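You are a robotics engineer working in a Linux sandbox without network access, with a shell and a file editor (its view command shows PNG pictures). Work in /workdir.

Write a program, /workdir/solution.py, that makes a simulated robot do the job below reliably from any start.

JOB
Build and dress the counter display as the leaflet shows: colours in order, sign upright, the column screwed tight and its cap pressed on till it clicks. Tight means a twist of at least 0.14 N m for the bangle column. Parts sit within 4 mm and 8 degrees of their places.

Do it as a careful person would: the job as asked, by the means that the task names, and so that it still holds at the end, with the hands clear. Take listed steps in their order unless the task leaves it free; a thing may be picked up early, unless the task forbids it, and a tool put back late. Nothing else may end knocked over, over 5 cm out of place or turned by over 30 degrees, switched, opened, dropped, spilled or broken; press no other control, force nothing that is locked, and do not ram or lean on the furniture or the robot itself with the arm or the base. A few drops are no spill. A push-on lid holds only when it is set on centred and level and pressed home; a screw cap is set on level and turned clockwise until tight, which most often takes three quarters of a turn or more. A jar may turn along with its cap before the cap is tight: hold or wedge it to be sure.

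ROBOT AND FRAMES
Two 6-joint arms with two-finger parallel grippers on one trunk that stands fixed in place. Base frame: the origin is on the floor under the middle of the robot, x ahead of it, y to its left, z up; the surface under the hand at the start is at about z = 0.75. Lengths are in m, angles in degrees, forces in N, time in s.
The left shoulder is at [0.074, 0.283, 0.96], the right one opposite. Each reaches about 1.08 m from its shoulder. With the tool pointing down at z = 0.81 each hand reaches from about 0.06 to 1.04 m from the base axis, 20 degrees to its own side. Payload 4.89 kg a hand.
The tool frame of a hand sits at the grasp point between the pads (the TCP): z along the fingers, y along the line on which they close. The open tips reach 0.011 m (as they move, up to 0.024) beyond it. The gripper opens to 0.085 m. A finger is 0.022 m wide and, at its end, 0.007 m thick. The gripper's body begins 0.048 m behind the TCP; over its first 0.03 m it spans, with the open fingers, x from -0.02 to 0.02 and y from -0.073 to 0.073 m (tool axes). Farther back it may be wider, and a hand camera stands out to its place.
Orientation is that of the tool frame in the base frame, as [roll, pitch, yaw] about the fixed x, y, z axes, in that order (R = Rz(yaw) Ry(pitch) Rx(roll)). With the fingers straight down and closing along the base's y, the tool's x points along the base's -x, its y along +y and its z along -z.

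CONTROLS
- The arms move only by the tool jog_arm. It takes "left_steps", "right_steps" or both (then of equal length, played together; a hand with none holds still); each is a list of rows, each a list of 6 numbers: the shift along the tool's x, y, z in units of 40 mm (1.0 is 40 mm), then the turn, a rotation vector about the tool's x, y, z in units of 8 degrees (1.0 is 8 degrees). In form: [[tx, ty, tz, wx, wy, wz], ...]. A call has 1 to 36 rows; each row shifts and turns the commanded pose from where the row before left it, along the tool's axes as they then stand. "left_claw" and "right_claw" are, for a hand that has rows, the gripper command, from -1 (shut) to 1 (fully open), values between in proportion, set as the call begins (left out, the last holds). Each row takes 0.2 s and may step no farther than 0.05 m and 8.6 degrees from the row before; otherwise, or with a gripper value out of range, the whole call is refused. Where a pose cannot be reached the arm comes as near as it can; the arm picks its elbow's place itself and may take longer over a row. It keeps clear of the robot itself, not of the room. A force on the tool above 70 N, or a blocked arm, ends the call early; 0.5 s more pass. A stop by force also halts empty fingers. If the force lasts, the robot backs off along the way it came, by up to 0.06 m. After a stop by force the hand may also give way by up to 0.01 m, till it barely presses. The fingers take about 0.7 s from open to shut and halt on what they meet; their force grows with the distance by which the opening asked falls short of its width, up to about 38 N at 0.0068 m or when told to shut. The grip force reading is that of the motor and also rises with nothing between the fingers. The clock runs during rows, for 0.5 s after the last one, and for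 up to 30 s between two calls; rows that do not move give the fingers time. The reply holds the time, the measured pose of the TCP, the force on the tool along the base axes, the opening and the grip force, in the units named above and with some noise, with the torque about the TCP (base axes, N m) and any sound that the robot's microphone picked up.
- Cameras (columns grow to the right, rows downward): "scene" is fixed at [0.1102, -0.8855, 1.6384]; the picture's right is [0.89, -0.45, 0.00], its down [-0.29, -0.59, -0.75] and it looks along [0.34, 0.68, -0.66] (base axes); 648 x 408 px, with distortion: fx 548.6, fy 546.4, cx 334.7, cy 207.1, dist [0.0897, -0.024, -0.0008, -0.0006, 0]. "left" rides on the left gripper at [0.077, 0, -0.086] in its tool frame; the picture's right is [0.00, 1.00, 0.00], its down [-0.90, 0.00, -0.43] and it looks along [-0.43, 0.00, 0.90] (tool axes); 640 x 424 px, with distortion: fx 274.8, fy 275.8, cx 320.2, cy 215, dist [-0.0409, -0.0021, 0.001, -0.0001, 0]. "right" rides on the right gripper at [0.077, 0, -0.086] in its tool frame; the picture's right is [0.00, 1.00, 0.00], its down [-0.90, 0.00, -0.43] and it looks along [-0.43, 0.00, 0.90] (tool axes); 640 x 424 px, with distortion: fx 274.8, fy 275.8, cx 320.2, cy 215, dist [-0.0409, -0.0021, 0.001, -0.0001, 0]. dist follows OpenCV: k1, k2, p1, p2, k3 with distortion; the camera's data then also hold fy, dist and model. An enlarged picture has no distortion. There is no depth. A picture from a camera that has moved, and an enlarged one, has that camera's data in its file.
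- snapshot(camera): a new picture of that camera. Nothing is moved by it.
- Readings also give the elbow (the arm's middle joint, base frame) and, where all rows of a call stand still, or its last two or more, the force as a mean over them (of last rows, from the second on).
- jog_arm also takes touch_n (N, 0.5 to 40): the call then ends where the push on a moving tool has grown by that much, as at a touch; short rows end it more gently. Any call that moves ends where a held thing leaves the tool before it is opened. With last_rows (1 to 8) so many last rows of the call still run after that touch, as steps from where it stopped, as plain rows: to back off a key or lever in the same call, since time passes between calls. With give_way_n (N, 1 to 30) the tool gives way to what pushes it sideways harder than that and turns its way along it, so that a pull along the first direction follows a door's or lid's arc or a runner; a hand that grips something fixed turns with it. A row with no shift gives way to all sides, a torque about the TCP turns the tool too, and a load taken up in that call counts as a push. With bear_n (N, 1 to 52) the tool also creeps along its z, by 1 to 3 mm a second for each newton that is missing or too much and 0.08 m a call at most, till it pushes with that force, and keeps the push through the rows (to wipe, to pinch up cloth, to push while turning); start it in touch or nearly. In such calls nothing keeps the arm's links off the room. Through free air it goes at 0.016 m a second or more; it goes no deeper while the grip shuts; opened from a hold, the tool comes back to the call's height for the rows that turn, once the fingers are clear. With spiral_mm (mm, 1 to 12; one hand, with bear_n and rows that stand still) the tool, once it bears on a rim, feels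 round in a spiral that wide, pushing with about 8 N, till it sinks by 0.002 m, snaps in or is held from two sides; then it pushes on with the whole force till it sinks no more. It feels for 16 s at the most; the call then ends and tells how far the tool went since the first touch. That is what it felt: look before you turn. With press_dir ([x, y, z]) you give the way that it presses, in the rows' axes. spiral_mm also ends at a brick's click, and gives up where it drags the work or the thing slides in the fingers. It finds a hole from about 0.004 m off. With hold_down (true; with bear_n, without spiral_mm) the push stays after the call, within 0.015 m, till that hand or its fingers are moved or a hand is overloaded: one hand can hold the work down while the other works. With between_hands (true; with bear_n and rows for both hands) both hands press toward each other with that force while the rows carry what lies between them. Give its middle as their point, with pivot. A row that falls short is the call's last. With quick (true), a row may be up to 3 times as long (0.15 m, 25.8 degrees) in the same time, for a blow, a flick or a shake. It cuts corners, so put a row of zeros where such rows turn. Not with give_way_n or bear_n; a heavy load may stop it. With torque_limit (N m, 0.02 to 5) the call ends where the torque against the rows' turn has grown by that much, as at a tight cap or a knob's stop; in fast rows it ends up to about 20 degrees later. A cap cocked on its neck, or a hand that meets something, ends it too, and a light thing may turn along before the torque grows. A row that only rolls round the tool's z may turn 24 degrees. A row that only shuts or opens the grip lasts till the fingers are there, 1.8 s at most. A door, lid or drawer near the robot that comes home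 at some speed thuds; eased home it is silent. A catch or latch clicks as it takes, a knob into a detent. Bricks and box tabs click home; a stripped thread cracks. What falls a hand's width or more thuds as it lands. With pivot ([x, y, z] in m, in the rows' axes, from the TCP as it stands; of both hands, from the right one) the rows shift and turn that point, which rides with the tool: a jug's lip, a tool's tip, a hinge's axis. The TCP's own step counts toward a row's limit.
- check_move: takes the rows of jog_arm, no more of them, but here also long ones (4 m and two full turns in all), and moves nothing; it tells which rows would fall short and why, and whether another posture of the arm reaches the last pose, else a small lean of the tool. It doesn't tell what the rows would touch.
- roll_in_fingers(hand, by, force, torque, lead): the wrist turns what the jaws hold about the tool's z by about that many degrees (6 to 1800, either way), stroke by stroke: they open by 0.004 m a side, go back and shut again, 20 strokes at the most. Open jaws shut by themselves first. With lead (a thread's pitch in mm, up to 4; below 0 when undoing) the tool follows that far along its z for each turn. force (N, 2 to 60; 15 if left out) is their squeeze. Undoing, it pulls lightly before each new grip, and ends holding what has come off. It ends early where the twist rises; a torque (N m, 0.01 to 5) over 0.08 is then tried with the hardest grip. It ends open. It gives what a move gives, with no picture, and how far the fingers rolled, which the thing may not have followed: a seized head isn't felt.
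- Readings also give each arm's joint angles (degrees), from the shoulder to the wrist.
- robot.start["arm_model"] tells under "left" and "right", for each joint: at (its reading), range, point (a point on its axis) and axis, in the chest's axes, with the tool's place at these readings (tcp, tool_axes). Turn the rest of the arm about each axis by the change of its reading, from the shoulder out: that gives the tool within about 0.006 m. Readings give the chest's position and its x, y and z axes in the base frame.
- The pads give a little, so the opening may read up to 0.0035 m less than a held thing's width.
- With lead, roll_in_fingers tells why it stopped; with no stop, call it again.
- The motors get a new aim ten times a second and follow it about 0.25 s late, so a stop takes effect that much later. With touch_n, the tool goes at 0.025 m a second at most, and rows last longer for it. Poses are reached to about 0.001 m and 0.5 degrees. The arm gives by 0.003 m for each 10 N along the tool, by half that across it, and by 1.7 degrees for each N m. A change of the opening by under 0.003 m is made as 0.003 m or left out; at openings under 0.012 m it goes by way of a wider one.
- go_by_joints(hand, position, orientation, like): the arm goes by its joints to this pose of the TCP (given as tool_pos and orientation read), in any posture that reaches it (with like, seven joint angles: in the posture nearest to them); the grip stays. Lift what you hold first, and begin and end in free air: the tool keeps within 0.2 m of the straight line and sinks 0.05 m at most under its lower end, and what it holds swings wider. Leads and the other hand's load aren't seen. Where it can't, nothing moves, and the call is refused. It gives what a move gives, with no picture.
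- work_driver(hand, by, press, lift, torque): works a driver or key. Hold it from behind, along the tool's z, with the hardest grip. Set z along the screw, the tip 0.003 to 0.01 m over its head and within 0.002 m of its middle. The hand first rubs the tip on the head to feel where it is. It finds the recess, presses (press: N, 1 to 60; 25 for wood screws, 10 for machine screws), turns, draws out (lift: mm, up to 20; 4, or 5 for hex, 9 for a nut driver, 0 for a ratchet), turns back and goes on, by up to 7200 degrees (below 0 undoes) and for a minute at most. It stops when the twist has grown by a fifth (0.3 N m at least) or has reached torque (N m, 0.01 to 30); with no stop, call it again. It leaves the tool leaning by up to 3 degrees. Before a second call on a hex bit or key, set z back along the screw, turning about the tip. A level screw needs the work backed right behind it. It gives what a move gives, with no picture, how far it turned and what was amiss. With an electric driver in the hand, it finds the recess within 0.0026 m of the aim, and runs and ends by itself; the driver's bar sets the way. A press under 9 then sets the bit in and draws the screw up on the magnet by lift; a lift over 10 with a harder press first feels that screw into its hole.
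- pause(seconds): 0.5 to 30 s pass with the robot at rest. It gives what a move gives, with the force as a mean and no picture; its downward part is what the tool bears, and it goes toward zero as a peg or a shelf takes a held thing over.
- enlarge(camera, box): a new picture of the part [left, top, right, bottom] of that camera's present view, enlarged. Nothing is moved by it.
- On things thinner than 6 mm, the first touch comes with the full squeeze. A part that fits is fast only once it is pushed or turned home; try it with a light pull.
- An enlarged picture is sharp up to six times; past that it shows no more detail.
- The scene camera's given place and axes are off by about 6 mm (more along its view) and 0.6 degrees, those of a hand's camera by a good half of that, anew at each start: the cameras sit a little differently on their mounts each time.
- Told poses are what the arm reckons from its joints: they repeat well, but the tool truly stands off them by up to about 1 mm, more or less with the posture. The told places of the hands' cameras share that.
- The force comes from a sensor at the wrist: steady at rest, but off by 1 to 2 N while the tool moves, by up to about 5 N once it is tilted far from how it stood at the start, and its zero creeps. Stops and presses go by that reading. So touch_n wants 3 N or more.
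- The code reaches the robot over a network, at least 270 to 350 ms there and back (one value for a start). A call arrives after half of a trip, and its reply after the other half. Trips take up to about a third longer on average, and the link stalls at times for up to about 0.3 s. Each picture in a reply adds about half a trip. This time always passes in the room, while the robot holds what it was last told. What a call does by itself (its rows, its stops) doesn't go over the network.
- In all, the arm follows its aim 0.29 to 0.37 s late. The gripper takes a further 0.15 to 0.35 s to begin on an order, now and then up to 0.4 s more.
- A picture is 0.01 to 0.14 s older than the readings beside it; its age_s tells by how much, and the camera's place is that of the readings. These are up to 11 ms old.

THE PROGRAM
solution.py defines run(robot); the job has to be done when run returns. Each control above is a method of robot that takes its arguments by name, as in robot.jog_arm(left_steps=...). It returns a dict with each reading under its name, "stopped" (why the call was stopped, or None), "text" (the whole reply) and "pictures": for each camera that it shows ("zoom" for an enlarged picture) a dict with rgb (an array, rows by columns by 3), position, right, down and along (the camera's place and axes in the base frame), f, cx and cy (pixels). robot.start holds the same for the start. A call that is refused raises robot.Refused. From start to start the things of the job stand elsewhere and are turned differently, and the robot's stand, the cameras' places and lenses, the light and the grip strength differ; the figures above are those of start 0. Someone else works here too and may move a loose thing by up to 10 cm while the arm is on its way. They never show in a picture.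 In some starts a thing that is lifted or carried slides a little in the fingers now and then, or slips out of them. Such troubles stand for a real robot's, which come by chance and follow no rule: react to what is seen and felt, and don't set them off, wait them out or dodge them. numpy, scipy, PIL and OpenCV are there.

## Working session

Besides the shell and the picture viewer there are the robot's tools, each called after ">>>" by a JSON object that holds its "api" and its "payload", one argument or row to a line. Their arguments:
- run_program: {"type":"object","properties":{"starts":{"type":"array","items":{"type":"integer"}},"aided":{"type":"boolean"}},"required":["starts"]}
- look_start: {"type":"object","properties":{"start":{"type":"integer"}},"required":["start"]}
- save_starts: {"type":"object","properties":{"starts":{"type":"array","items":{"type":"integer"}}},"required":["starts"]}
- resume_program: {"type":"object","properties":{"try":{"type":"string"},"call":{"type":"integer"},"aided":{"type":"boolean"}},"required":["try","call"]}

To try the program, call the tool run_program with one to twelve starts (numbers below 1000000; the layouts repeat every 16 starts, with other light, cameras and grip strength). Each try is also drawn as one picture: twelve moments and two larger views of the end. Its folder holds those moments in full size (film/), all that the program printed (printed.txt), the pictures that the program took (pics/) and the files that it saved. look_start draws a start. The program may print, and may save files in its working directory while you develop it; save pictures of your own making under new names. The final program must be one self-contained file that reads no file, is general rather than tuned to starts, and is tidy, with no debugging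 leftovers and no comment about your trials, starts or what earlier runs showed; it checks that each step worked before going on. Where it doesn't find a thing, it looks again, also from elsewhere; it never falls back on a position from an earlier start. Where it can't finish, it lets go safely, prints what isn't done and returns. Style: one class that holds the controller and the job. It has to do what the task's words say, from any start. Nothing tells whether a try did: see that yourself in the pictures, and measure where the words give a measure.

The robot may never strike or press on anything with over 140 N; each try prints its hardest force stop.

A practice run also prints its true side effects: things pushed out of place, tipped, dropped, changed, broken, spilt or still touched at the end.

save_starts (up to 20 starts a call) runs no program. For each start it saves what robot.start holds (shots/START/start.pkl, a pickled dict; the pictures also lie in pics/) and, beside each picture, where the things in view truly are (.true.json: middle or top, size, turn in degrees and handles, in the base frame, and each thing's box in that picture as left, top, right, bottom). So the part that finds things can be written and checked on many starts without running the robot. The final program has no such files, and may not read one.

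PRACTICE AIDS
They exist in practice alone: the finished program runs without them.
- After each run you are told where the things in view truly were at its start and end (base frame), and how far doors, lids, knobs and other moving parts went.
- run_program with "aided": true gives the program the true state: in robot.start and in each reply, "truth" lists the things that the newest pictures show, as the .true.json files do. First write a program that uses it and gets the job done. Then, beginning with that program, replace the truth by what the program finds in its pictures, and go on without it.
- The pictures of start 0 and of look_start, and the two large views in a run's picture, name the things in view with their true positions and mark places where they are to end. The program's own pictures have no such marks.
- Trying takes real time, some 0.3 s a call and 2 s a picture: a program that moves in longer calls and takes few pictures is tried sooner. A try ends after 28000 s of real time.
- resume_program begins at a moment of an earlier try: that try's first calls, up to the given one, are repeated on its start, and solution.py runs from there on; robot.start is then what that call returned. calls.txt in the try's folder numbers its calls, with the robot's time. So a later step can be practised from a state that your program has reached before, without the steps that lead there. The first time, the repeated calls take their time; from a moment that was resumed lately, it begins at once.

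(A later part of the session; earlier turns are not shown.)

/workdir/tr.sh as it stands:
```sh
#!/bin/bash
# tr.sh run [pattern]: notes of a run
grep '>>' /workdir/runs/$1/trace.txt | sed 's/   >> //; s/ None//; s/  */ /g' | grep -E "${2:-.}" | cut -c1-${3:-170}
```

View /workdir/v/a.png

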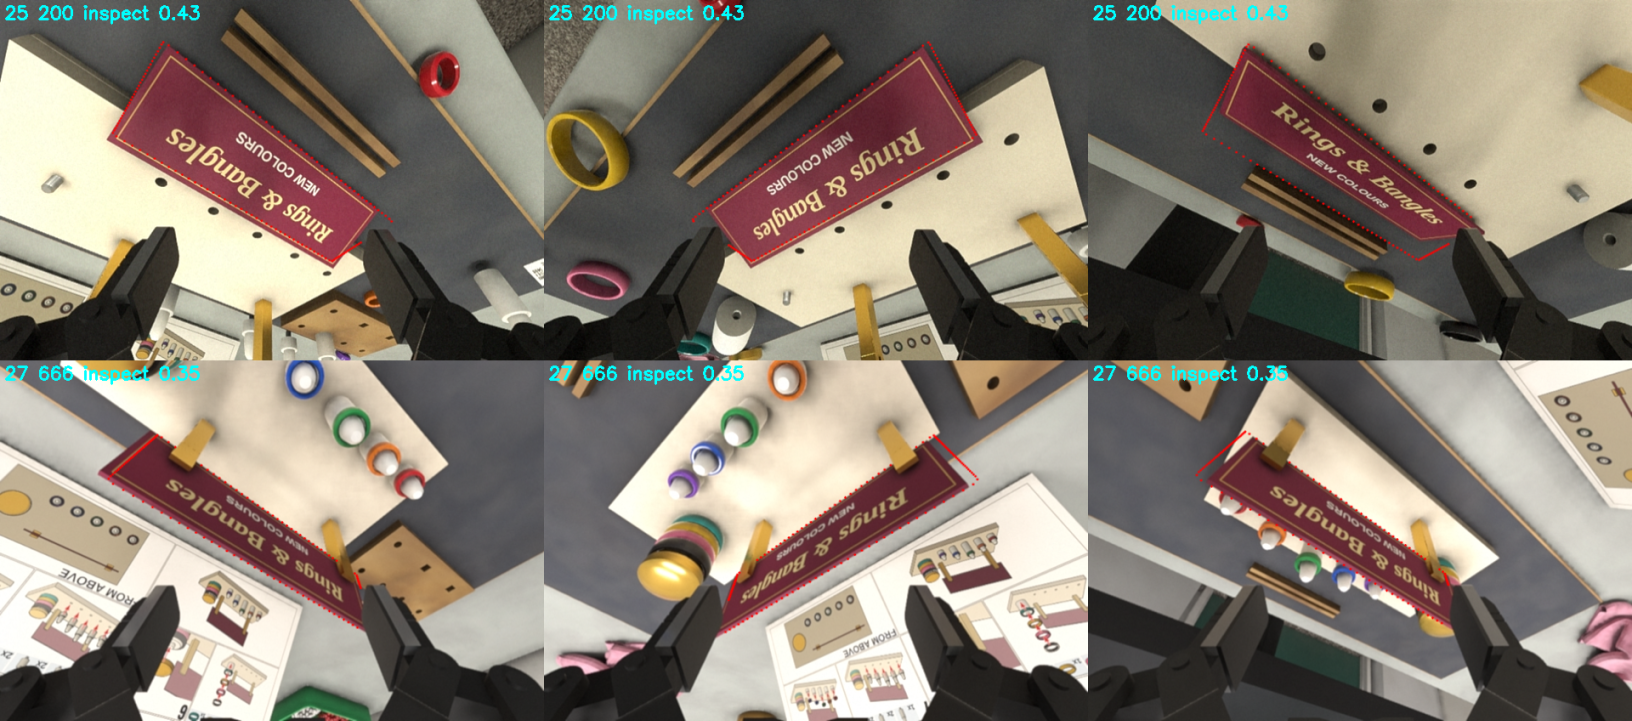

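```bash
cd /workdir && export OMP_NUM_THREADS=1 OPENBLAS_NUM_THREADS=1; cat st.py; ls runs/023_start27/pics | sed -n '100,104p'; python3 - <<'EOF'
import json,glob
f=sorted(glob.glob('runs/023_start27/pics/*.json'))[60]; print(open(f).read()[:500])
EOF
sed -n '200,203p' runs/023_start27/calls.txt | cut -c1-300; ./tr.sh 023_start30 . 170 | sed -n '/==== step 12 /,/==== step 13/p' | grep '^plan\|^off\|no way'
```

```text
from off import *
import sys
def state(run,call=None):
    S=pickle.load(open(f'/workdir/runs/{run}/pics.pkl','rb'))[0] if call is None else pickle.load(open(f'/workdir/runs/{run}/states.pkl','rb'))[call]
    d=DisplayBuilder.__new__(DisplayBuilder); d.held=None; d.clicked=False; d.shunned=[]
    vars(d).update({k:v for k,v in S.items() if k not in('k','n','s','done')}); d.steps=leaflet_steps()
    for t,i in zip(d.steps,S.get('done',[])): t.part=None if i is None else d.parts[i]
    d.leaflet.shape=SHAPES['leaflet']; d.base.shape=SHAPES['base']; d.board.shape=SHAPES['board']
    for p in d.parts: p.shape=SHAPES[p.kind]
    d.map_ground(); return d
def show(d,kind=None):
    for p in d.parts:
        if not p.placed and (kind is None or kind in p.kind): print(p.kind,p.colour,np.round(inward(d.base,p.at)*1e3),np.round(p.axes[:,2],2),np.round(p.axes[:,0],2),round(getattr(p,'score',0),2))
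142_zoom.png
144_zoom.json
144_zoom.png
146_zoom.json
146_zoom.png
{"position": [0.4764, -0.2547, 0.9337], "right": [-0.6436, 0.7653, -0.0008], "down": [0.6046, 0.5091, 0.6125], "along": [0.4692, 0.3938, -0.7905], "f": 768.2, "cx": 331.9, "cy": 211.3, "age_s": 0.018}
200 498.6 s jog_arm
201 500.2 s jog_arm
202 502.6 s jog_arm
203 504.2 s jog_arm
off [197.7 67. -31.5] 56.8
plan ('right', True, 30, 0.5, 2.0, 12, 10, 0.005)
no way
off [197.5 66.8 -31.2] 56.8
plan ('right', True, 30, 0.8, 2.4, 10, 10, 0.0)
no way
off [197.7 67. -31.3] 56.9
plan ('right', True, 30, 0.5, 3.0, 12, 10, 0.005)
off [197.6 74.7 -40.4] 89.9
plan ('left', True, 45, 1.8, 3.8, 9, 9, 0.0)
no way
off [197.9 74.5 -41. ] 89.9
plan ('left', True, 45, 1.8, 4.3, 6, 12, 0.0)
off [ 0.3 0.3 -0. ] 0.0
```

```bash
cd /workdir && ls && wc -l src/*.py
```

```text
base.py
build.py
cal.pkl
cal0.py
cl.sh
core.py
dev_job.py
dev_probe.py
dev_survey.py
ed.py
ev.sh
meas.py
mkcache.py
mkstate.py
mont.py
off.py
pics
pv.py
runs
shots
show.py
solution.py
src
st.py
start0
states.pkl
t_cal.py
t_cal2.py
t_col.py
t_fitshape.py
t_h.py
t_id.py
t_leaf.py
t_ortho.py
t_plan.py
t_re.py
t_seed.py
t_shape.py
t_shape2.py
t_shape3.py
t_v.py
t_wb.py
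t_x.py
tr.sh
v
  397 src/00_head.py
   22 src/10_class.py
  159 src/20_move.py
  263 src/30_see.py
  167 src/40_find.py
   86 src/50_survey.py
  105 src/60_plan.py
  304 src/70_handle.py
   77 src/80_job.py
 1580 total
```

```bash
cd /workdir && cat src/00_head.py src/10_class.py src/20_move.py
```

```text
"""Builds and dresses the counter display that the leaflet shows.

The hand cameras are calibrated on the holes of the display's base. Every part is then found by
fitting its outline to the edges in several pictures, gripped where the hand has room, measured
again in the fingers, set in its place by feel and looked at once more.
"""
import functools
import itertools
from types import SimpleNamespace as Record

import cv2
import numpy as np
from scipy import ndimage
from scipy.optimize import least_squares
from scipy.spatial.transform import Rotation

MM = 0.001
UP = np.array([0.0, 0.0, 1.0])
SIDE = {"left": 1, "right": -1}

# How far the hand keeps from a part before and after a grip, and how far the arm gives for each newton.
STAND_OFF = 0.045
ARM_GIVE = 0.00042

# The maps that are drawn from a picture are kept as whole numbers of this step.
GRAIN = np.float32(0.0002)

# The hand camera's nominal mount in the tool frame; the axes are right, down and along.
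CAMERA_AT = np.array([0.077, 0.0, -0.086])
CAMERA_AXES = np.array([[0.0, -0.9022, -0.4313], [1.0, 0.0, 0.0], [0.0, -0.4313, 0.9022]])

# Places on the display, from the middle of the top face of its base.
POST_HOLES = np.array([[-40, y, 0] for y in (125, 81, 37, -7, -51)]) * MM
HOLDER_HOLES = np.array([[45, 115, 0], [45, -41, 0]]) * MM
HOLES = np.vstack([POST_HOLES, HOLDER_HOLES])
STUD = np.array([5, -107, 0]) * MM
BASE_TOP = 0.782
TABLE_TOP = 0.75

# Places on the work board, from the same point.
RACK_HOLES = np.array([[x, y, -6] for x, ys in ((15, (201, 260, 320)), (70, (201, 244, 287, 330))) for y in ys]) * MM
SIGN_STAND = np.array([-150, 0, -20]) * MM
BENCH = np.array([[-250, 300], [-520, 520]]) * MM
WALLS = np.array([540, 635]) * MM

# What the leaflet shows: bangles from the bottom up, posts and rings from left to right.
BANGLES = ("teal", "yellow", "pink", "black")
POSTS = ("short post", "medium post", "tall post", "medium post", "short post")
RINGS = ("red", "orange", "green", "blue", "purple")
HUES = {"red": -2, "orange": 25, "gold": 41, "yellow": 46, "green": 134, "teal": 175, "blue": 223,
        "purple": 268, "pink": -15, "wine": -12}
LIKE_WOOD = ("orange", "gold", "yellow")

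# The mat's red, green and blue, where the top of the base has a brightness of one.
MAT_COLOUR = np.array([0.337, 0.344, 0.358])

# The kinds and colours to look for, those that are hardest to mistake first.
STOCK = [(("bangle",), colour) for colour in BANGLES] + [(("ring",), colour) for colour in RINGS] + [
    (("cap",), "gold"), (("sign",), "wine"), (("holder",), "gold"), (("column",), "white"), (POSTS, "white")]

# The shifts with which a part is set down again when it has landed on the rim of its hole.
HOPS = np.array([(0, 0, 0)] + [(radius * np.cos(way), radius * np.sin(way), 0) for radius, first in ((0.9, 0), (1.6, 30))
                               for way in np.radians(first + np.array([0, 120, 240, 60, 180, 300]))]) * MM

# The twist, in N m, to which the column is screwed; it has to reach 0.14.
TIGHT = 0.22

# How well a fitted part has to agree with the pictures.
POSSIBLE, LIKELY, SURE = 0.28, 0.42, 0.6


def family(kind):
    """The kinds of part that may be taken for this one."""
    return POSTS if kind in POSTS else (kind,)


def other_hand(hand):
    return "left" if hand == "right" else "right"


def nearer_hand(point):
    return "left" if point[1] > 0 else "right"


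def unit(vector):
    vector = np.asarray(vector, float)
    return vector / (np.linalg.norm(vector, axis=-1, keepdims=True) + 1e-12)


def turn(vector):
    """The rotation matrix of a rotation vector."""
    return cv2.Rodrigues(np.asarray(vector, float))[0]


def turn_vector(matrix):
    return Rotation.from_matrix(matrix).as_rotvec()


def about_z(degrees):
    return turn([0.0, 0.0, np.radians(degrees)])


def swing(start, end):
    """The shortest rotation vector that takes one direction to another."""
    normal = np.cross(start, end)
    if np.linalg.norm(normal) < 1e-9:
        normal = np.cross(start, [0.6, 0.8, 0.0]) * 1e-9
    return unit(normal * 1e3) * np.arctan2(np.linalg.norm(normal), np.dot(start, end))


def angle(a, b):
    return np.degrees(np.arccos(np.clip(unit(a) @ unit(b), -1, 1)))


def facing(yaw, pitch=0.0):
    """Tool axes for fingers that point down; the camera looks towards yaw, a pitch lowers its view."""
    return about_z(yaw) @ turn([0.0, np.radians(pitch), 0.0]) @ np.diag([-1.0, 1.0, -1.0])


def posed(at, axes):
    return Record(at=np.array(at, float), axes=axes)


def shifted(pose, vector):
    return posed(pose.at + vector, pose.axes)


def outward(frame, points):
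    """Points given in a frame, as they lie outside it."""
    return frame.at + points @ frame.axes.T


def inward(frame, points):
    """Points given outside a frame, as they lie in it."""
    return (points - frame.at) @ frame.axes


def compose(frame, pose):
    return posed(outward(frame, pose.at), frame.axes @ pose.axes)


def inverse(pose):
    return posed(inward(pose, np.zeros(3)), pose.axes.T)


def apart(one, other):
    """The distance and the angle between two poses."""
    return np.linalg.norm(one.at - other.at), np.degrees(np.linalg.norm(turn_vector(one.axes.T @ other.axes)))


def glide(start, end, step, degrees=8.0, long_way=False):
    """Evenly spaced poses on a straight way; the roll about the tool's z may go the long way round."""
    lean = swing(start.axes[:, 2], end.axes[:, 2])
    rest = (turn(lean) @ start.axes).T @ end.axes
    roll = np.degrees(np.arctan2(rest[1, 0], rest[0, 0]))
    roll -= long_way * np.copysign(360, roll)
    rows = max(np.linalg.norm(end.at - start.at) / step, np.hypot(np.degrees(np.linalg.norm(lean)), roll) / degrees)
    shares = np.linspace(0, 1, int(rows) + 2)[1:]
    return [posed(start.at + t * (end.at - start.at), turn(t * lean) @ start.axes @ about_z(t * roll)) for t in shares]


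def tip_reach(opening):
    """How far the finger tips stand beyond the TCP."""
    return np.sqrt(0.0575**2 - (opening / 2 - 0.0057) ** 2) - 0.033


def make_shape(edges, distance, skin, **facts):
    """A shape from its edges, each a point, a direction and the normals of the two faces that meet there."""
    edges = np.array(edges).transpose(1, 0, 2).copy()
    faces = np.concatenate([edges[2:], (edges[2:] * edges[0]).sum(2, keepdims=True)], 2)
    core = np.random.default_rng(0).uniform(skin.min(0), skin.max(0), (1500, 3))
    return Record(edges=edges, faces=faces, distance=distance, skin=skin, size=np.ptp(skin, axis=0),
                  core=core[distance(core) < -0.001][:120], **facts)


def lathe(profile, bore=0.0, chamfer=0.0):
    """A turned shape about its middle from (height, radius) pairs in mm, with a chamfered bore right through."""
    z, r = np.array(profile, float).T * MM
    z, bore, chamfer = z - z[-1] / 2, bore * MM, chamfer * MM
    wall = [(z[-1] - chamfer, bore), (z[0] + chamfer, bore)] if bore else []
    loop = np.array([(z[0], bore + chamfer), *zip(z, r), (z[-1], bore + chamfer), *wall])
    steps = np.roll(loop, -1, 0) - loop
    normals = unit(np.c_[-steps[:, 1], steps[:, 0]])
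    sides = 64

    def radial(a):
        return np.array([np.cos(a), np.sin(a), 0.0])

    def normal(k, a):
        return normals[k, 0] * UP + normals[k, 1] * radial(a)

    edges = []
    for k, (corner, step) in enumerate(zip(loop, steps)):
        if corner[1] > 0:
            count = int(np.clip(2 * np.pi * corner[1] / 0.002, 12, 72))
            edges += [(corner[0] * UP + corner[1] * radial(a), radial(a + np.pi / 2), normal(k - 1, a), normal(k, a))
                      for a in np.arange(count) * 2 * np.pi / count]
        if abs(step[0]) > 0 and corner[1] > 0:
            count = max(1, round(np.linalg.norm(step) / 0.002))
            for a, t in itertools.product(np.arange(sides) * 2 * np.pi / sides, (np.arange(count) + 0.5) / count):
                at = corner + t * step
                edges.append((at[0] * UP + at[1] * radial(a), unit(step[0] * UP + step[1] * radial(a)),
                              normal(k, a - np.pi / sides), normal(k, a + np.pi / sides)))
    heights = z + np.arange(len(z)) * 1e-9

    def distance(points):
        out = np.hypot(points[..., 0], points[..., 1])
        across = out - np.interp(points[..., 2], heights, r)
        if bore:
            across = np.maximum(across, bore - out + np.maximum(np.abs(points[..., 2]) - z[-1] + chamfer, 0))
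        along = np.abs(points[..., 2]) - z[-1]
        return np.hypot(np.maximum(across, 0), np.maximum(along, 0)) + np.minimum(np.maximum(across, along), 0)

    skin = np.array([h * UP + out * radial(a) for h, out in zip(z, r) for a in np.arange(16) * np.pi / 8])
    return make_shape(edges, distance, skin, turned=True, creased=False)


def blocks(*extents, creased=False):
    """A shape made of boxes, each given as (x0, x1, y0, y1, z0, z1) in mm."""
    bounds = np.array(extents, float).reshape(-1, 3, 2) * MM
    middles, halves = bounds.mean(2), (bounds[..., 1] - bounds[..., 0]) / 2

    def distance(points):
        out = np.abs(points[..., None, :] - middles) - halves
        return (np.linalg.norm(np.maximum(out, 0), axis=-1) + np.minimum(out.max(-1), 0)).min(-1)

    edges, axes = [], np.eye(3)
    for middle, half in zip(middles, halves):
        for k, a, b in itertools.product(range(3), (-1, 1), (-1, 1)):
            one, two = a * axes[k - 1], b * axes[k - 2]
            count = int(np.clip(half[k] / 0.001, 1, 40))
            for t in (np.arange(count) + 0.5) / count * 2 - 1:
                at = middle + half * (one + two + t * axes[k])
                if distance(at + 0.0004 * np.array([one - two, two - one])).min() > 0:
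                    edges.append((at, axes[k], one, two))
    return make_shape(edges, distance, np.array(edges)[::3, 0], turned=False, creased=creased, bounds=bounds)


def post(length):
    neck = length - 26
    return lathe([(0, 2.5), (2, 4), (12, 4), (12, 11.5), (neck - 1, 11.5), (neck, 10.5), (neck, 8),
                  (neck + 10, 8), (neck + 16, 7.1), (neck + 22, 6), (length, 3.2)])


SHAPES = {
    "holder": blocks((-4, 4, -4, 4, -48, -36), (-7, 7, -7, 7, -36, 24), (-7, -2, -7, 7, 24, 48), (2, 7, -7, 7, 24, 48),
                     creased=True),
    "sign": blocks((-1.3, 1.3, -99.7, 99.7, -32.3, 32.3)),
    "column": lathe([(0, 22.5), (56, 22.5), (59.5, 20.2), (59.5, 7.7), (66.5, 7.7), (68, 6.5)]),
    "bangle": lathe([(0, 27.1), (1.9, 28.5), (12.1, 28.5), (14, 27.1)], bore=24, chamfer=1.15),
    "cap": lathe([(0, 26.8), (10.5, 26.8), (14, 20), (17, 10), (18, 0.5)]),
    "short post": post(52),
    "medium post": post(66),
    "tall post": post(80),
    "ring": lathe([(0, 11.1), (1.7, 13), (8.3, 13), (10, 11.1)], bore=9, chamfer=1.05),
    "base": blocks((-75, 75, -150, 150, -20, 0), (1, 9, -111, -103, 0, 12)),
    "board": blocks((-200, 120, -370, 370, -32, -20), (-5, 90, 183, 350, -20, -6),
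                    (-159.5, -153.5, -70, 70, -20, -10), (-146.5, -140.5, -70, 70, -20, -10)),
    "leaflet": blocks((-1, 1, -215, 215, -160, 160)),
}


def leaflet_steps():
    """The leaflet's steps: each part's kind and colour, and the place of its middle on the base."""
    lengths = [SHAPES[kind].size[2] for kind in POSTS]
    steps = [("holder", "gold", hole + UP * 0.036) for hole in HOLDER_HOLES]
    steps += [("sign", "wine", HOLDER_HOLES.mean(0) + UP * 0.0945), ("column", "white", STUD + UP * 0.034)]
    steps += [("bangle", colour, STUD + UP * (0.007 + 0.014 * k)) for k, colour in enumerate(BANGLES)]
    steps += [("cap", "gold", STUD + UP * 0.069)]
    steps += [(POSTS[k], "white", POST_HOLES[k] + UP * (lengths[k] / 2 - 0.012)) for k in (0, 4, 1, 3, 2)]
    steps += [("ring", colour, POST_HOLES[k] + UP * (lengths[k] - 0.033)) for k, colour in enumerate(RINGS)]
    return [Record(kind=kind, colour=colour, place=posed(at, np.eye(3)), part=None, to_fasten=kind in ("column", "cap"))
            for kind, colour, at in steps]


def attitudes(tilts, step=0, spins=(0,), span=360):
    """Axes for each tilt from upright, towards all sides in steps of so many degrees."""
    return [about_z(yaw) @ turn([0.0, np.radians(tilt), 0.0]) @ about_z(spin)
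            for tilt in tilts for yaw in (range(0, span, step) if tilt % 180 else [0]) for spin in spins]


# How each kind of thing may rest: a rough choice for a sweep of the bench, and a fine one.
RESTS = {
    "holder": (attitudes([0], 0, (0, 45, 90, 135)) + attitudes([90], 15, span=180),
               attitudes([0], 0, range(0, 180, 15)) + attitudes([80, 90, 100], 10, (0, 90))),
    "sign": (attitudes([0], 0, range(0, 180, 6)) + attitudes([90], 6, span=180, spins=(180,)),
             attitudes([0], 0, range(0, 180, 3)) + attitudes([90], 3)),
    "column": (attitudes([0]) + attitudes([90], 20, span=180), attitudes([0, 75, 90, 105, 180], 12)),
    "bangle": (attitudes([0]) + attitudes([20], 90), attitudes([0, 12, 24], 30) + attitudes([90], 15, span=180)),
    "cap": (attitudes([0]) + attitudes([20], 90), attitudes([0, 12, 24, 180], 30)),
    "ring": (attitudes([0]) + attitudes([42], 90) + attitudes([90], 45, span=180), attitudes([0, 22, 45, 68, 90], 30)),
    "leaflet": [about_z(yaw) @ turn([0.0, np.radians(30), 0.0]) for yaw in np.arange(-15, 16, 1.5)],
    **{kind: (attitudes([0, 90] if kind == "medium post" else [0], 22), attitudes([0, 57, 75, 90, 110], 15))
       for kind in POSTS},
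}


def handling(width, band, cover, lean, entry, drops, bite=2):
    """How a kind of part is handled, from sizes in mm.

    The pads close to the width on a band of its axis and should cover so much of it. To be set in its place,
    the part is lowered by the entry, with the hand no more than the lean (in degrees) off its axis; past the
    bite it has surely gone in. It may be let go at any of the drops above its seat.
    """
    return Record(width=width * MM, band=np.array(band) * MM, cover=cover * MM, lean=lean, entry=entry * MM,
                  drops=np.array(drops) * MM, bite=bite * MM)


HANDLING = {
    "holder": handling(14, (-36, 48), 28, 60, 12, [0]),
    "sign": handling(3, (-32, 32), 28, 0, 22, [0], bite=16),
    "column": handling(45, (-34, 22), 18, 0, 12, [0]),
    "bangle": handling(57, (-5, 5), 6, 0, 68, [3, 10]),
    "cap": handling(53.6, (-9, 1.5), 6, 0, 9, [0]),
    "short post": handling(23, (-14, -1), 10, 60, 12, [0, 5]),
    "medium post": handling(23, (-21, 6), 18, 60, 12, [0, 5]),
    "tall post": handling(23, (-28, 13), 24, 60, 12, [0, 5]),
    "ring": handling(26, (-3.5, 3.5), 4, 45, 26, [1, 10]),
}


def hand_boxes(opening):
    """The gripper as boxes in the tool frame: middles, axes and half sizes."""
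    gap, tip = opening / 2, tip_reach(opening)
    knuckle = np.array([gap + 0.0075, tip - 0.0445])
    heel = knuckle + [0.018, -0.0065]
    crank_angle = 0.58 - np.arcsin((gap - 0.0057) / 0.0575)
    crank = np.array([0.0306, -0.0835]) + 0.0317 * np.array([np.cos(crank_angle), np.sin(crank_angle)])
    links = [((gap + 0.0035, tip - 0.034), (gap + 0.0035, tip - 0.0035), 0.0035, 0.011),
             ((gap + 0.01, tip - 0.04), (gap + 0.01, tip - 0.01), 0.0035, 0.008),
             (knuckle, heel, 0.006, 0.0135), (heel, crank, 0.006, 0.012),
             ((0.0132, -0.0775), knuckle, 0.0055, 0.0195), ((0.0306, -0.0835), crank, 0.006, 0.01)]
    boxes = []
    for (start, end, thick, wide), side in itertools.product(links, (1, -1)):
        start, end = (np.array([0.0, side * y, z]) for y, z in (start, end))
        along = unit(end - start)
        boxes.append(((start + end) / 2, np.c_[[1, 0, 0], np.cross(along, [1, 0, 0]), along],
                      (wide, thick, np.linalg.norm(end - start) / 2 + thick)))
    for middle, half in (((0, 0, -0.076), (0.017, 0.028, 0.028)), ((0, 0, -0.085), (0.017, 0.042, 0.018)),
                         ((0, 0, -0.17), (0.038, 0.038, 0.07)), ((-0.044, 0, -0.103), (0.013, 0.018, 0.02)),
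                         ((0.082, 0, -0.102), (0.02, 0.017, 0.018))):
        boxes.append((middle, np.eye(3), half))
    return tuple(np.array(item, float) for item in zip(*boxes))


@functools.cache
def hand_skin(millimetres):
    """Points all over the gripper at an opening, in the tool frame."""
    middles, axes, halves = hand_boxes(millimetres * MM)
    skin = []
    for middle, turned, half in zip(middles, axes, halves):
        spacing = 0.007 if middle[2] > -0.05 else 0.012
        grid = np.stack(np.meshgrid(*(np.linspace(-h, h, int(2 * h / spacing) + 2) for h in half)), -1).reshape(-1, 3)
        skin.append(middle + grid[np.isclose(np.abs(grid), half).any(1)] @ turned.T)
    skin = np.vstack(skin)
    inside = (np.abs(np.einsum("pbi,bij->pbj", skin[:, None] - middles, axes)) < halves - 0.0005).all(2).any(1)
    return skin[~inside]


@functools.cache
def grips(kind):
    """The ways to hold a part, the firmest first, each as the part's pose in the tool frame."""
    shape, how = SHAPES[kind], HANDLING[kind]
    tip, band, fingers = tip_reach(how.width), np.linspace(*how.band, 60), hand_skin(round(how.width / MM) + 3)
    heights = np.linspace(*how.band, 8 if np.ptp(how.band) < 0.03 else 14)
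    spots = np.array([(0, 3), (0, 7), (0, 10), (3.5, 3), (-3.5, 3), (7, 3), (-7, 3)]) * MM
    found = []
    for lean, (across, back), height in itertools.product(range(-120, 121, 15), spots, heights):
        axes = turn([0.0, np.radians(180 + lean), 0.0])
        middle = np.array([across, 0, tip - back]) - height * axes[:, 2]
        x, _, z = (middle + band[:, None] * axes[:, 2]).T
        hold = np.clip(np.min([0.011 - np.abs(x), tip - z, z - tip + 0.0375], 0) / 0.006, 0, 1)
        cover = hold.mean() * np.ptp(band) / how.cover
        if cover < 0.2 or (lean == 0 and (across or back > 0.004)):
            continue
        cost = 2.5 * max(0, 1 - cover) + abs(lean) / 60 + abs(hold @ band / hold.sum()) / 0.08 + abs(across) / 0.03
        for spin in (0, 90) if kind == "holder" else (90,) if kind == "sign" else (0,):
            grip = Record(at=middle, axes=axes @ about_z(spin), lean=abs(lean), cost=cost)
            if shape.distance(inward(grip, fingers)).min() > 0.001:
                found.append(grip)
    return sorted(found, key=lambda grip: grip.cost)


def crowding(room):
    """The cost of having little room."""
    return 2.5 * max(0, 1 - room / 0.009) ** 2


@functools.cache
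def likenesses(kind):
    """The turns of a part that leave it the same."""
    spins = [about_z(spin) for spin in range(0, 360, 15 if SHAPES[kind].turned else 180)]
    return spins + [spin @ turn([0.0, np.pi, 0.0]) for spin in spins if kind in ("ring", "bangle")]


def backed(tool, distance):
    return shifted(tool, -distance * tool.axes[:, 2])
class DisplayBuilder:
    """The controller and the job."""

    def __init__(self, robot):
        self.robot = robot
        self.readings = dict(robot.start)
        self.arms = {hand: {key: np.array(value) for key, value in robot.start["arm_model"][hand].items()} for hand in SIDE}
        self.chest = posed(robot.start["chest position"], np.array(robot.start["chest axes"]).T)
        self.mount = {hand: np.zeros(6) for hand in SIDE}
        self.offset = {hand: np.zeros(3) for hand in SIDE}
        self.frames = {hand: Record(size=np.array(picture["rgb"].shape[1::-1]), focus=picture["f"],
                                    middle=np.array([picture["cx"], picture["cy"]]))
                       for hand, picture in robot.start["pictures"].items()}
        self.white = {}
        self.aim = {hand: self.pose(hand) for hand in SIDE}
        self.active = None
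        self.base = self.board = self.leaflet = None
        self.parts = []
        self.held = None
        self.steps = leaflet_steps()
        self.clicked, self.shunned = False, []

    # ------------------------------------------------------------------ the arms

    def pose(self, hand):
        """Where the TCP is and the tool's axes."""
        axes = Rotation.from_euler("xyz", self.readings[hand + "_orientation"], degrees=True).as_matrix()
        return posed(np.array(self.readings[hand + "_tool_pos"]) + self.offset[hand], axes)

    def opening(self, hand):
        return self.readings[hand + "_opening"]

    def kinematics(self, hand, joints):
        """The tool's pose at these joint angles, and the direction of each joint's axis with a point on it."""
        arm, frame = self.arms[hand], self.chest
        axes, points = np.empty((2, len(joints), 3))
        for k, (axis, point, change) in enumerate(zip(arm["axis"], arm["point"], np.radians(joints - arm["at"]))):
            axes[k], points[k] = frame.axes @ axis, outward(frame, point)
            turned = frame.axes @ turn(axis * change)
            frame = posed(points[k] - turned @ point, turned)
        return compose(frame, posed(arm["tcp"], arm["tool_axes"].T)), axes, points

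    def joints_for(self, hand, goal, joints):
        """The joint angles near the given ones that reach a pose, with points on the arm; None if there are none."""
        for _ in range(25):
            tool, axes, points = self.kinematics(hand, joints)
            miss = np.r_[goal.at - tool.at, cv2.Rodrigues(goal.axes @ tool.axes.T)[0].ravel()]
            if np.linalg.norm(miss) < 0.001:
                return joints, np.vstack([points[4:], np.linspace(points[3], points[4], 5)[:-1]])
            jacobian = np.hstack([np.cross(axes, tool.at - points), axes]).T
            step = np.degrees(jacobian.T @ np.linalg.solve(jacobian @ jacobian.T + 1e-4 * np.eye(6), miss))
            joints = joints + step * min(1, 25 / np.abs(step).max())
        return None, None

    def posture_is_easy(self, hand, joints, wrist):
        """Whether the joints keep off their stops, the elbow is bent, and the wrist is clear of the trunk and the other arm."""
        low, high = self.arms[hand]["range"].T
        shoulder = self.arms[other_hand(hand)]["point"][1]
        return (np.all(np.abs(joints - (low + high) / 2) <= np.maximum((high - low) / 2 - 5, 0.1))
                and joints[3] > 14 and 20 < joints[5] < 160 and wrist[1, 1] * SIDE[hand] > -0.15
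                and np.hypot(*wrist.T[:2]).min() > 0.15 and np.linalg.norm(inward(self.chest, wrist) - shoulder, axis=1).min() > 0.28)

    def reaches(self, hand, poses, joints=None):
        """Whether the arm can follow these poses with room to spare, from the given joint angles or from anywhere."""
        free, links = joints is None, []
        joints = self.arms[hand]["at"] if free else joints
        for pose in poses:
            joints, points = self.joints_for(hand, pose, joints)
            if joints is not None and free and not links:
                joints = np.r_[joints[:-1], (joints[-1] + 180) % 360 - 180]
            if joints is None or not self.posture_is_easy(hand, joints, points[:3]):
                return False
            links.append(points)
        return min(self.room(np.vstack(links), reach=0.08)) > 0.068

    def room(self, points, skip=None, reach=0.03):
        """How far points keep from the ground, and from everything else; beyond the reach it is not worked out."""
        floor, room = points[:, 2].min() - TABLE_TOP, reach
        if self.board is None:
            return floor, room
        room = min(room, (WALLS - inward(self.board, points)[:, :2].max(0)).min())
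        low = points[points[:, 2] < BASE_TOP + 0.012 + reach]
        for thing in (self.board, self.base):
            floor = thing.shape.distance(inward(thing, low)).min(initial=floor)
        middle, half = (points.max(0) + points.min(0)) / 2, np.ptp(points, axis=0) / 2
        for thing in self.parts + [self.leaflet] * (self.leaflet is not None):
            extent = np.abs(thing.axes) @ thing.shape.size / 2 + reach
            if thing is not skip and np.all(np.abs(thing.at - middle) < half + extent):
                near = points[np.all(np.abs(points - thing.at) < extent, 1)]
                room = thing.shape.distance(inward(thing, near)).min(initial=room)
        return floor, room

    def hand_points(self, poses, opening, load=None):
        """Points on the gripper, and on what it holds, in all these poses."""
        skin = hand_skin(round(min(opening, 0.085) / MM))
        if load is not None:
            skin = np.vstack([skin, outward(load, load.part.shape.skin)])
        return np.vstack([outward(pose, skin) for pose in poses])

    def drive(self, hand, poses, opening=None, **options):
        """Takes a hand through poses, one to a row, and returns the last reply."""
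        rows, last = [], self.aim[hand]
        for pose in poses:
            rows.append(np.r_[inward(last, pose.at) / 0.04, np.degrees(turn_vector(last.axes.T @ pose.axes)) / 8].tolist())
            last = pose
        grip = {} if opening is None else {hand + "_claw": float(np.clip(opening / 0.0425 - 1, -1, 1))}
        for first in range(0, len(rows), 36):
            reply = self.robot.jog_arm(**{hand + "_steps": rows[first:first + 36]}, **grip, **options)
            self.readings.update(reply)
            self.clicked |= "heard: snap" in reply["text"]
            if reply["stopped"]:
                break
        distance, degrees = apart(last, self.pose(hand))
        self.aim[hand] = self.pose(hand) if reply["stopped"] or distance > 0.002 or degrees > 1 else last
        return reply

    def bear(self, hand, poses, force, **options):
        """Goes through poses while pushing down with a force, then takes the push off again."""
        reply = self.drive(hand, poses, bear_n=force, press_dir=(-UP @ self.aim[hand].axes).tolist(), **options)
        if not reply["stopped"]:
            self.aim[hand] = shifted(self.pose(hand), -UP * force * ARM_GIVE)
            self.move(hand, self.pose(hand), 0.004)
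        return reply

    def move(self, hand, goal, step=0.02, **options):
        """Moves in a straight line and comes to rest."""
        return self.drive(hand, glide(self.aim[hand], goal, step) + [goal] * 2, **options)

    def set_fingers(self, hand, opening):
        self.drive(hand, [self.aim[hand]] * 3, opening)

    def route(self, hand, goal, opening):
        """A way to a pose that keeps clear of everything, as low as is safe, or None."""
        start, joints = self.aim[hand], np.array(self.readings[hand + "_joint angles"], float)
        load, skip = self.held, self.held and self.held.part

        def raised(pose, level):
            return shifted(pose, UP * max(0, level - self.hand_points([pose], opening, load)[:, 2].min()))

        least = min(0.016, *self.room(self.hand_points([start, goal], opening, load), skip)) - 0.002
        levels = [0] * bool(np.linalg.norm(goal.at - start.at) < 0.06) + [0.865, 0.9, 0.93, 0.98, 1.05]
        hub = posed([0.5, 0.15 * SIDE[hand], 1.0], facing(0))
        ways = [[start, raised(start, level), raised(goal, level), goal] for level in levels]
        ways += [[start, raised(start, level), hub, raised(goal, level), goal] for level in (0.865, 0.95)]
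        for corners, long_way in itertools.product(ways, (False, True)):
            legs = [(one, other, long_way and apart(one, other)[1] > 1) for one, other in itertools.pairwise(corners)]
            for choice in {tuple(long and k == chosen for k, (_, _, long) in enumerate(legs)) for chosen in (1, 2)}:
                poses, dense = [], []
                for (one, other, _), long in zip(legs, choice):
                    if long or apart(one, other) > (0.0005, 0.1):
                        poses += glide(one, other, 0.03 if load else 0.045, long_way=long) + [other]
                        dense += glide(one, other, 0.012, long_way=long)
                if not poses or (min(self.room(self.hand_points(dense, opening, load), skip)) >= least
                                 and self.reaches(hand, poses, joints)):
                    return poses + [goal]
        return None

    def travel(self, hand, goal, opening=None):
        """Takes a hand to a pose in free air, and tells whether it got there."""
        self.take_turn(hand)
        poses = self.route(hand, goal, max(opening or 0, self.opening(hand)))
        if poses is None:
            return False
        reply = self.drive(hand, poses, opening)
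        distance, degrees = apart(goal, self.pose(hand))
        if not reply["stopped"] and (0.002 < distance < 0.02 or 1 < degrees < 6):
            reply = self.move(hand, goal)
        distance, degrees = apart(goal, self.pose(hand))
        return not reply["stopped"] and distance < 0.004 and degrees < 2

    def take_turn(self, hand):
        """Parks the other arm before this one begins to work."""
        if self.active != hand:
            self.park(other_hand(hand))
            self.active = hand

    def park(self, hand):
        poses = self.route(hand, posed([0.35, 0.36 * SIDE[hand], 1.1], facing(0)), 0.085)
        if poses is None or self.drive(hand, poses, 0.085)["stopped"]:
            raise RuntimeError(f"the {hand} arm cannot get out of the way")
```

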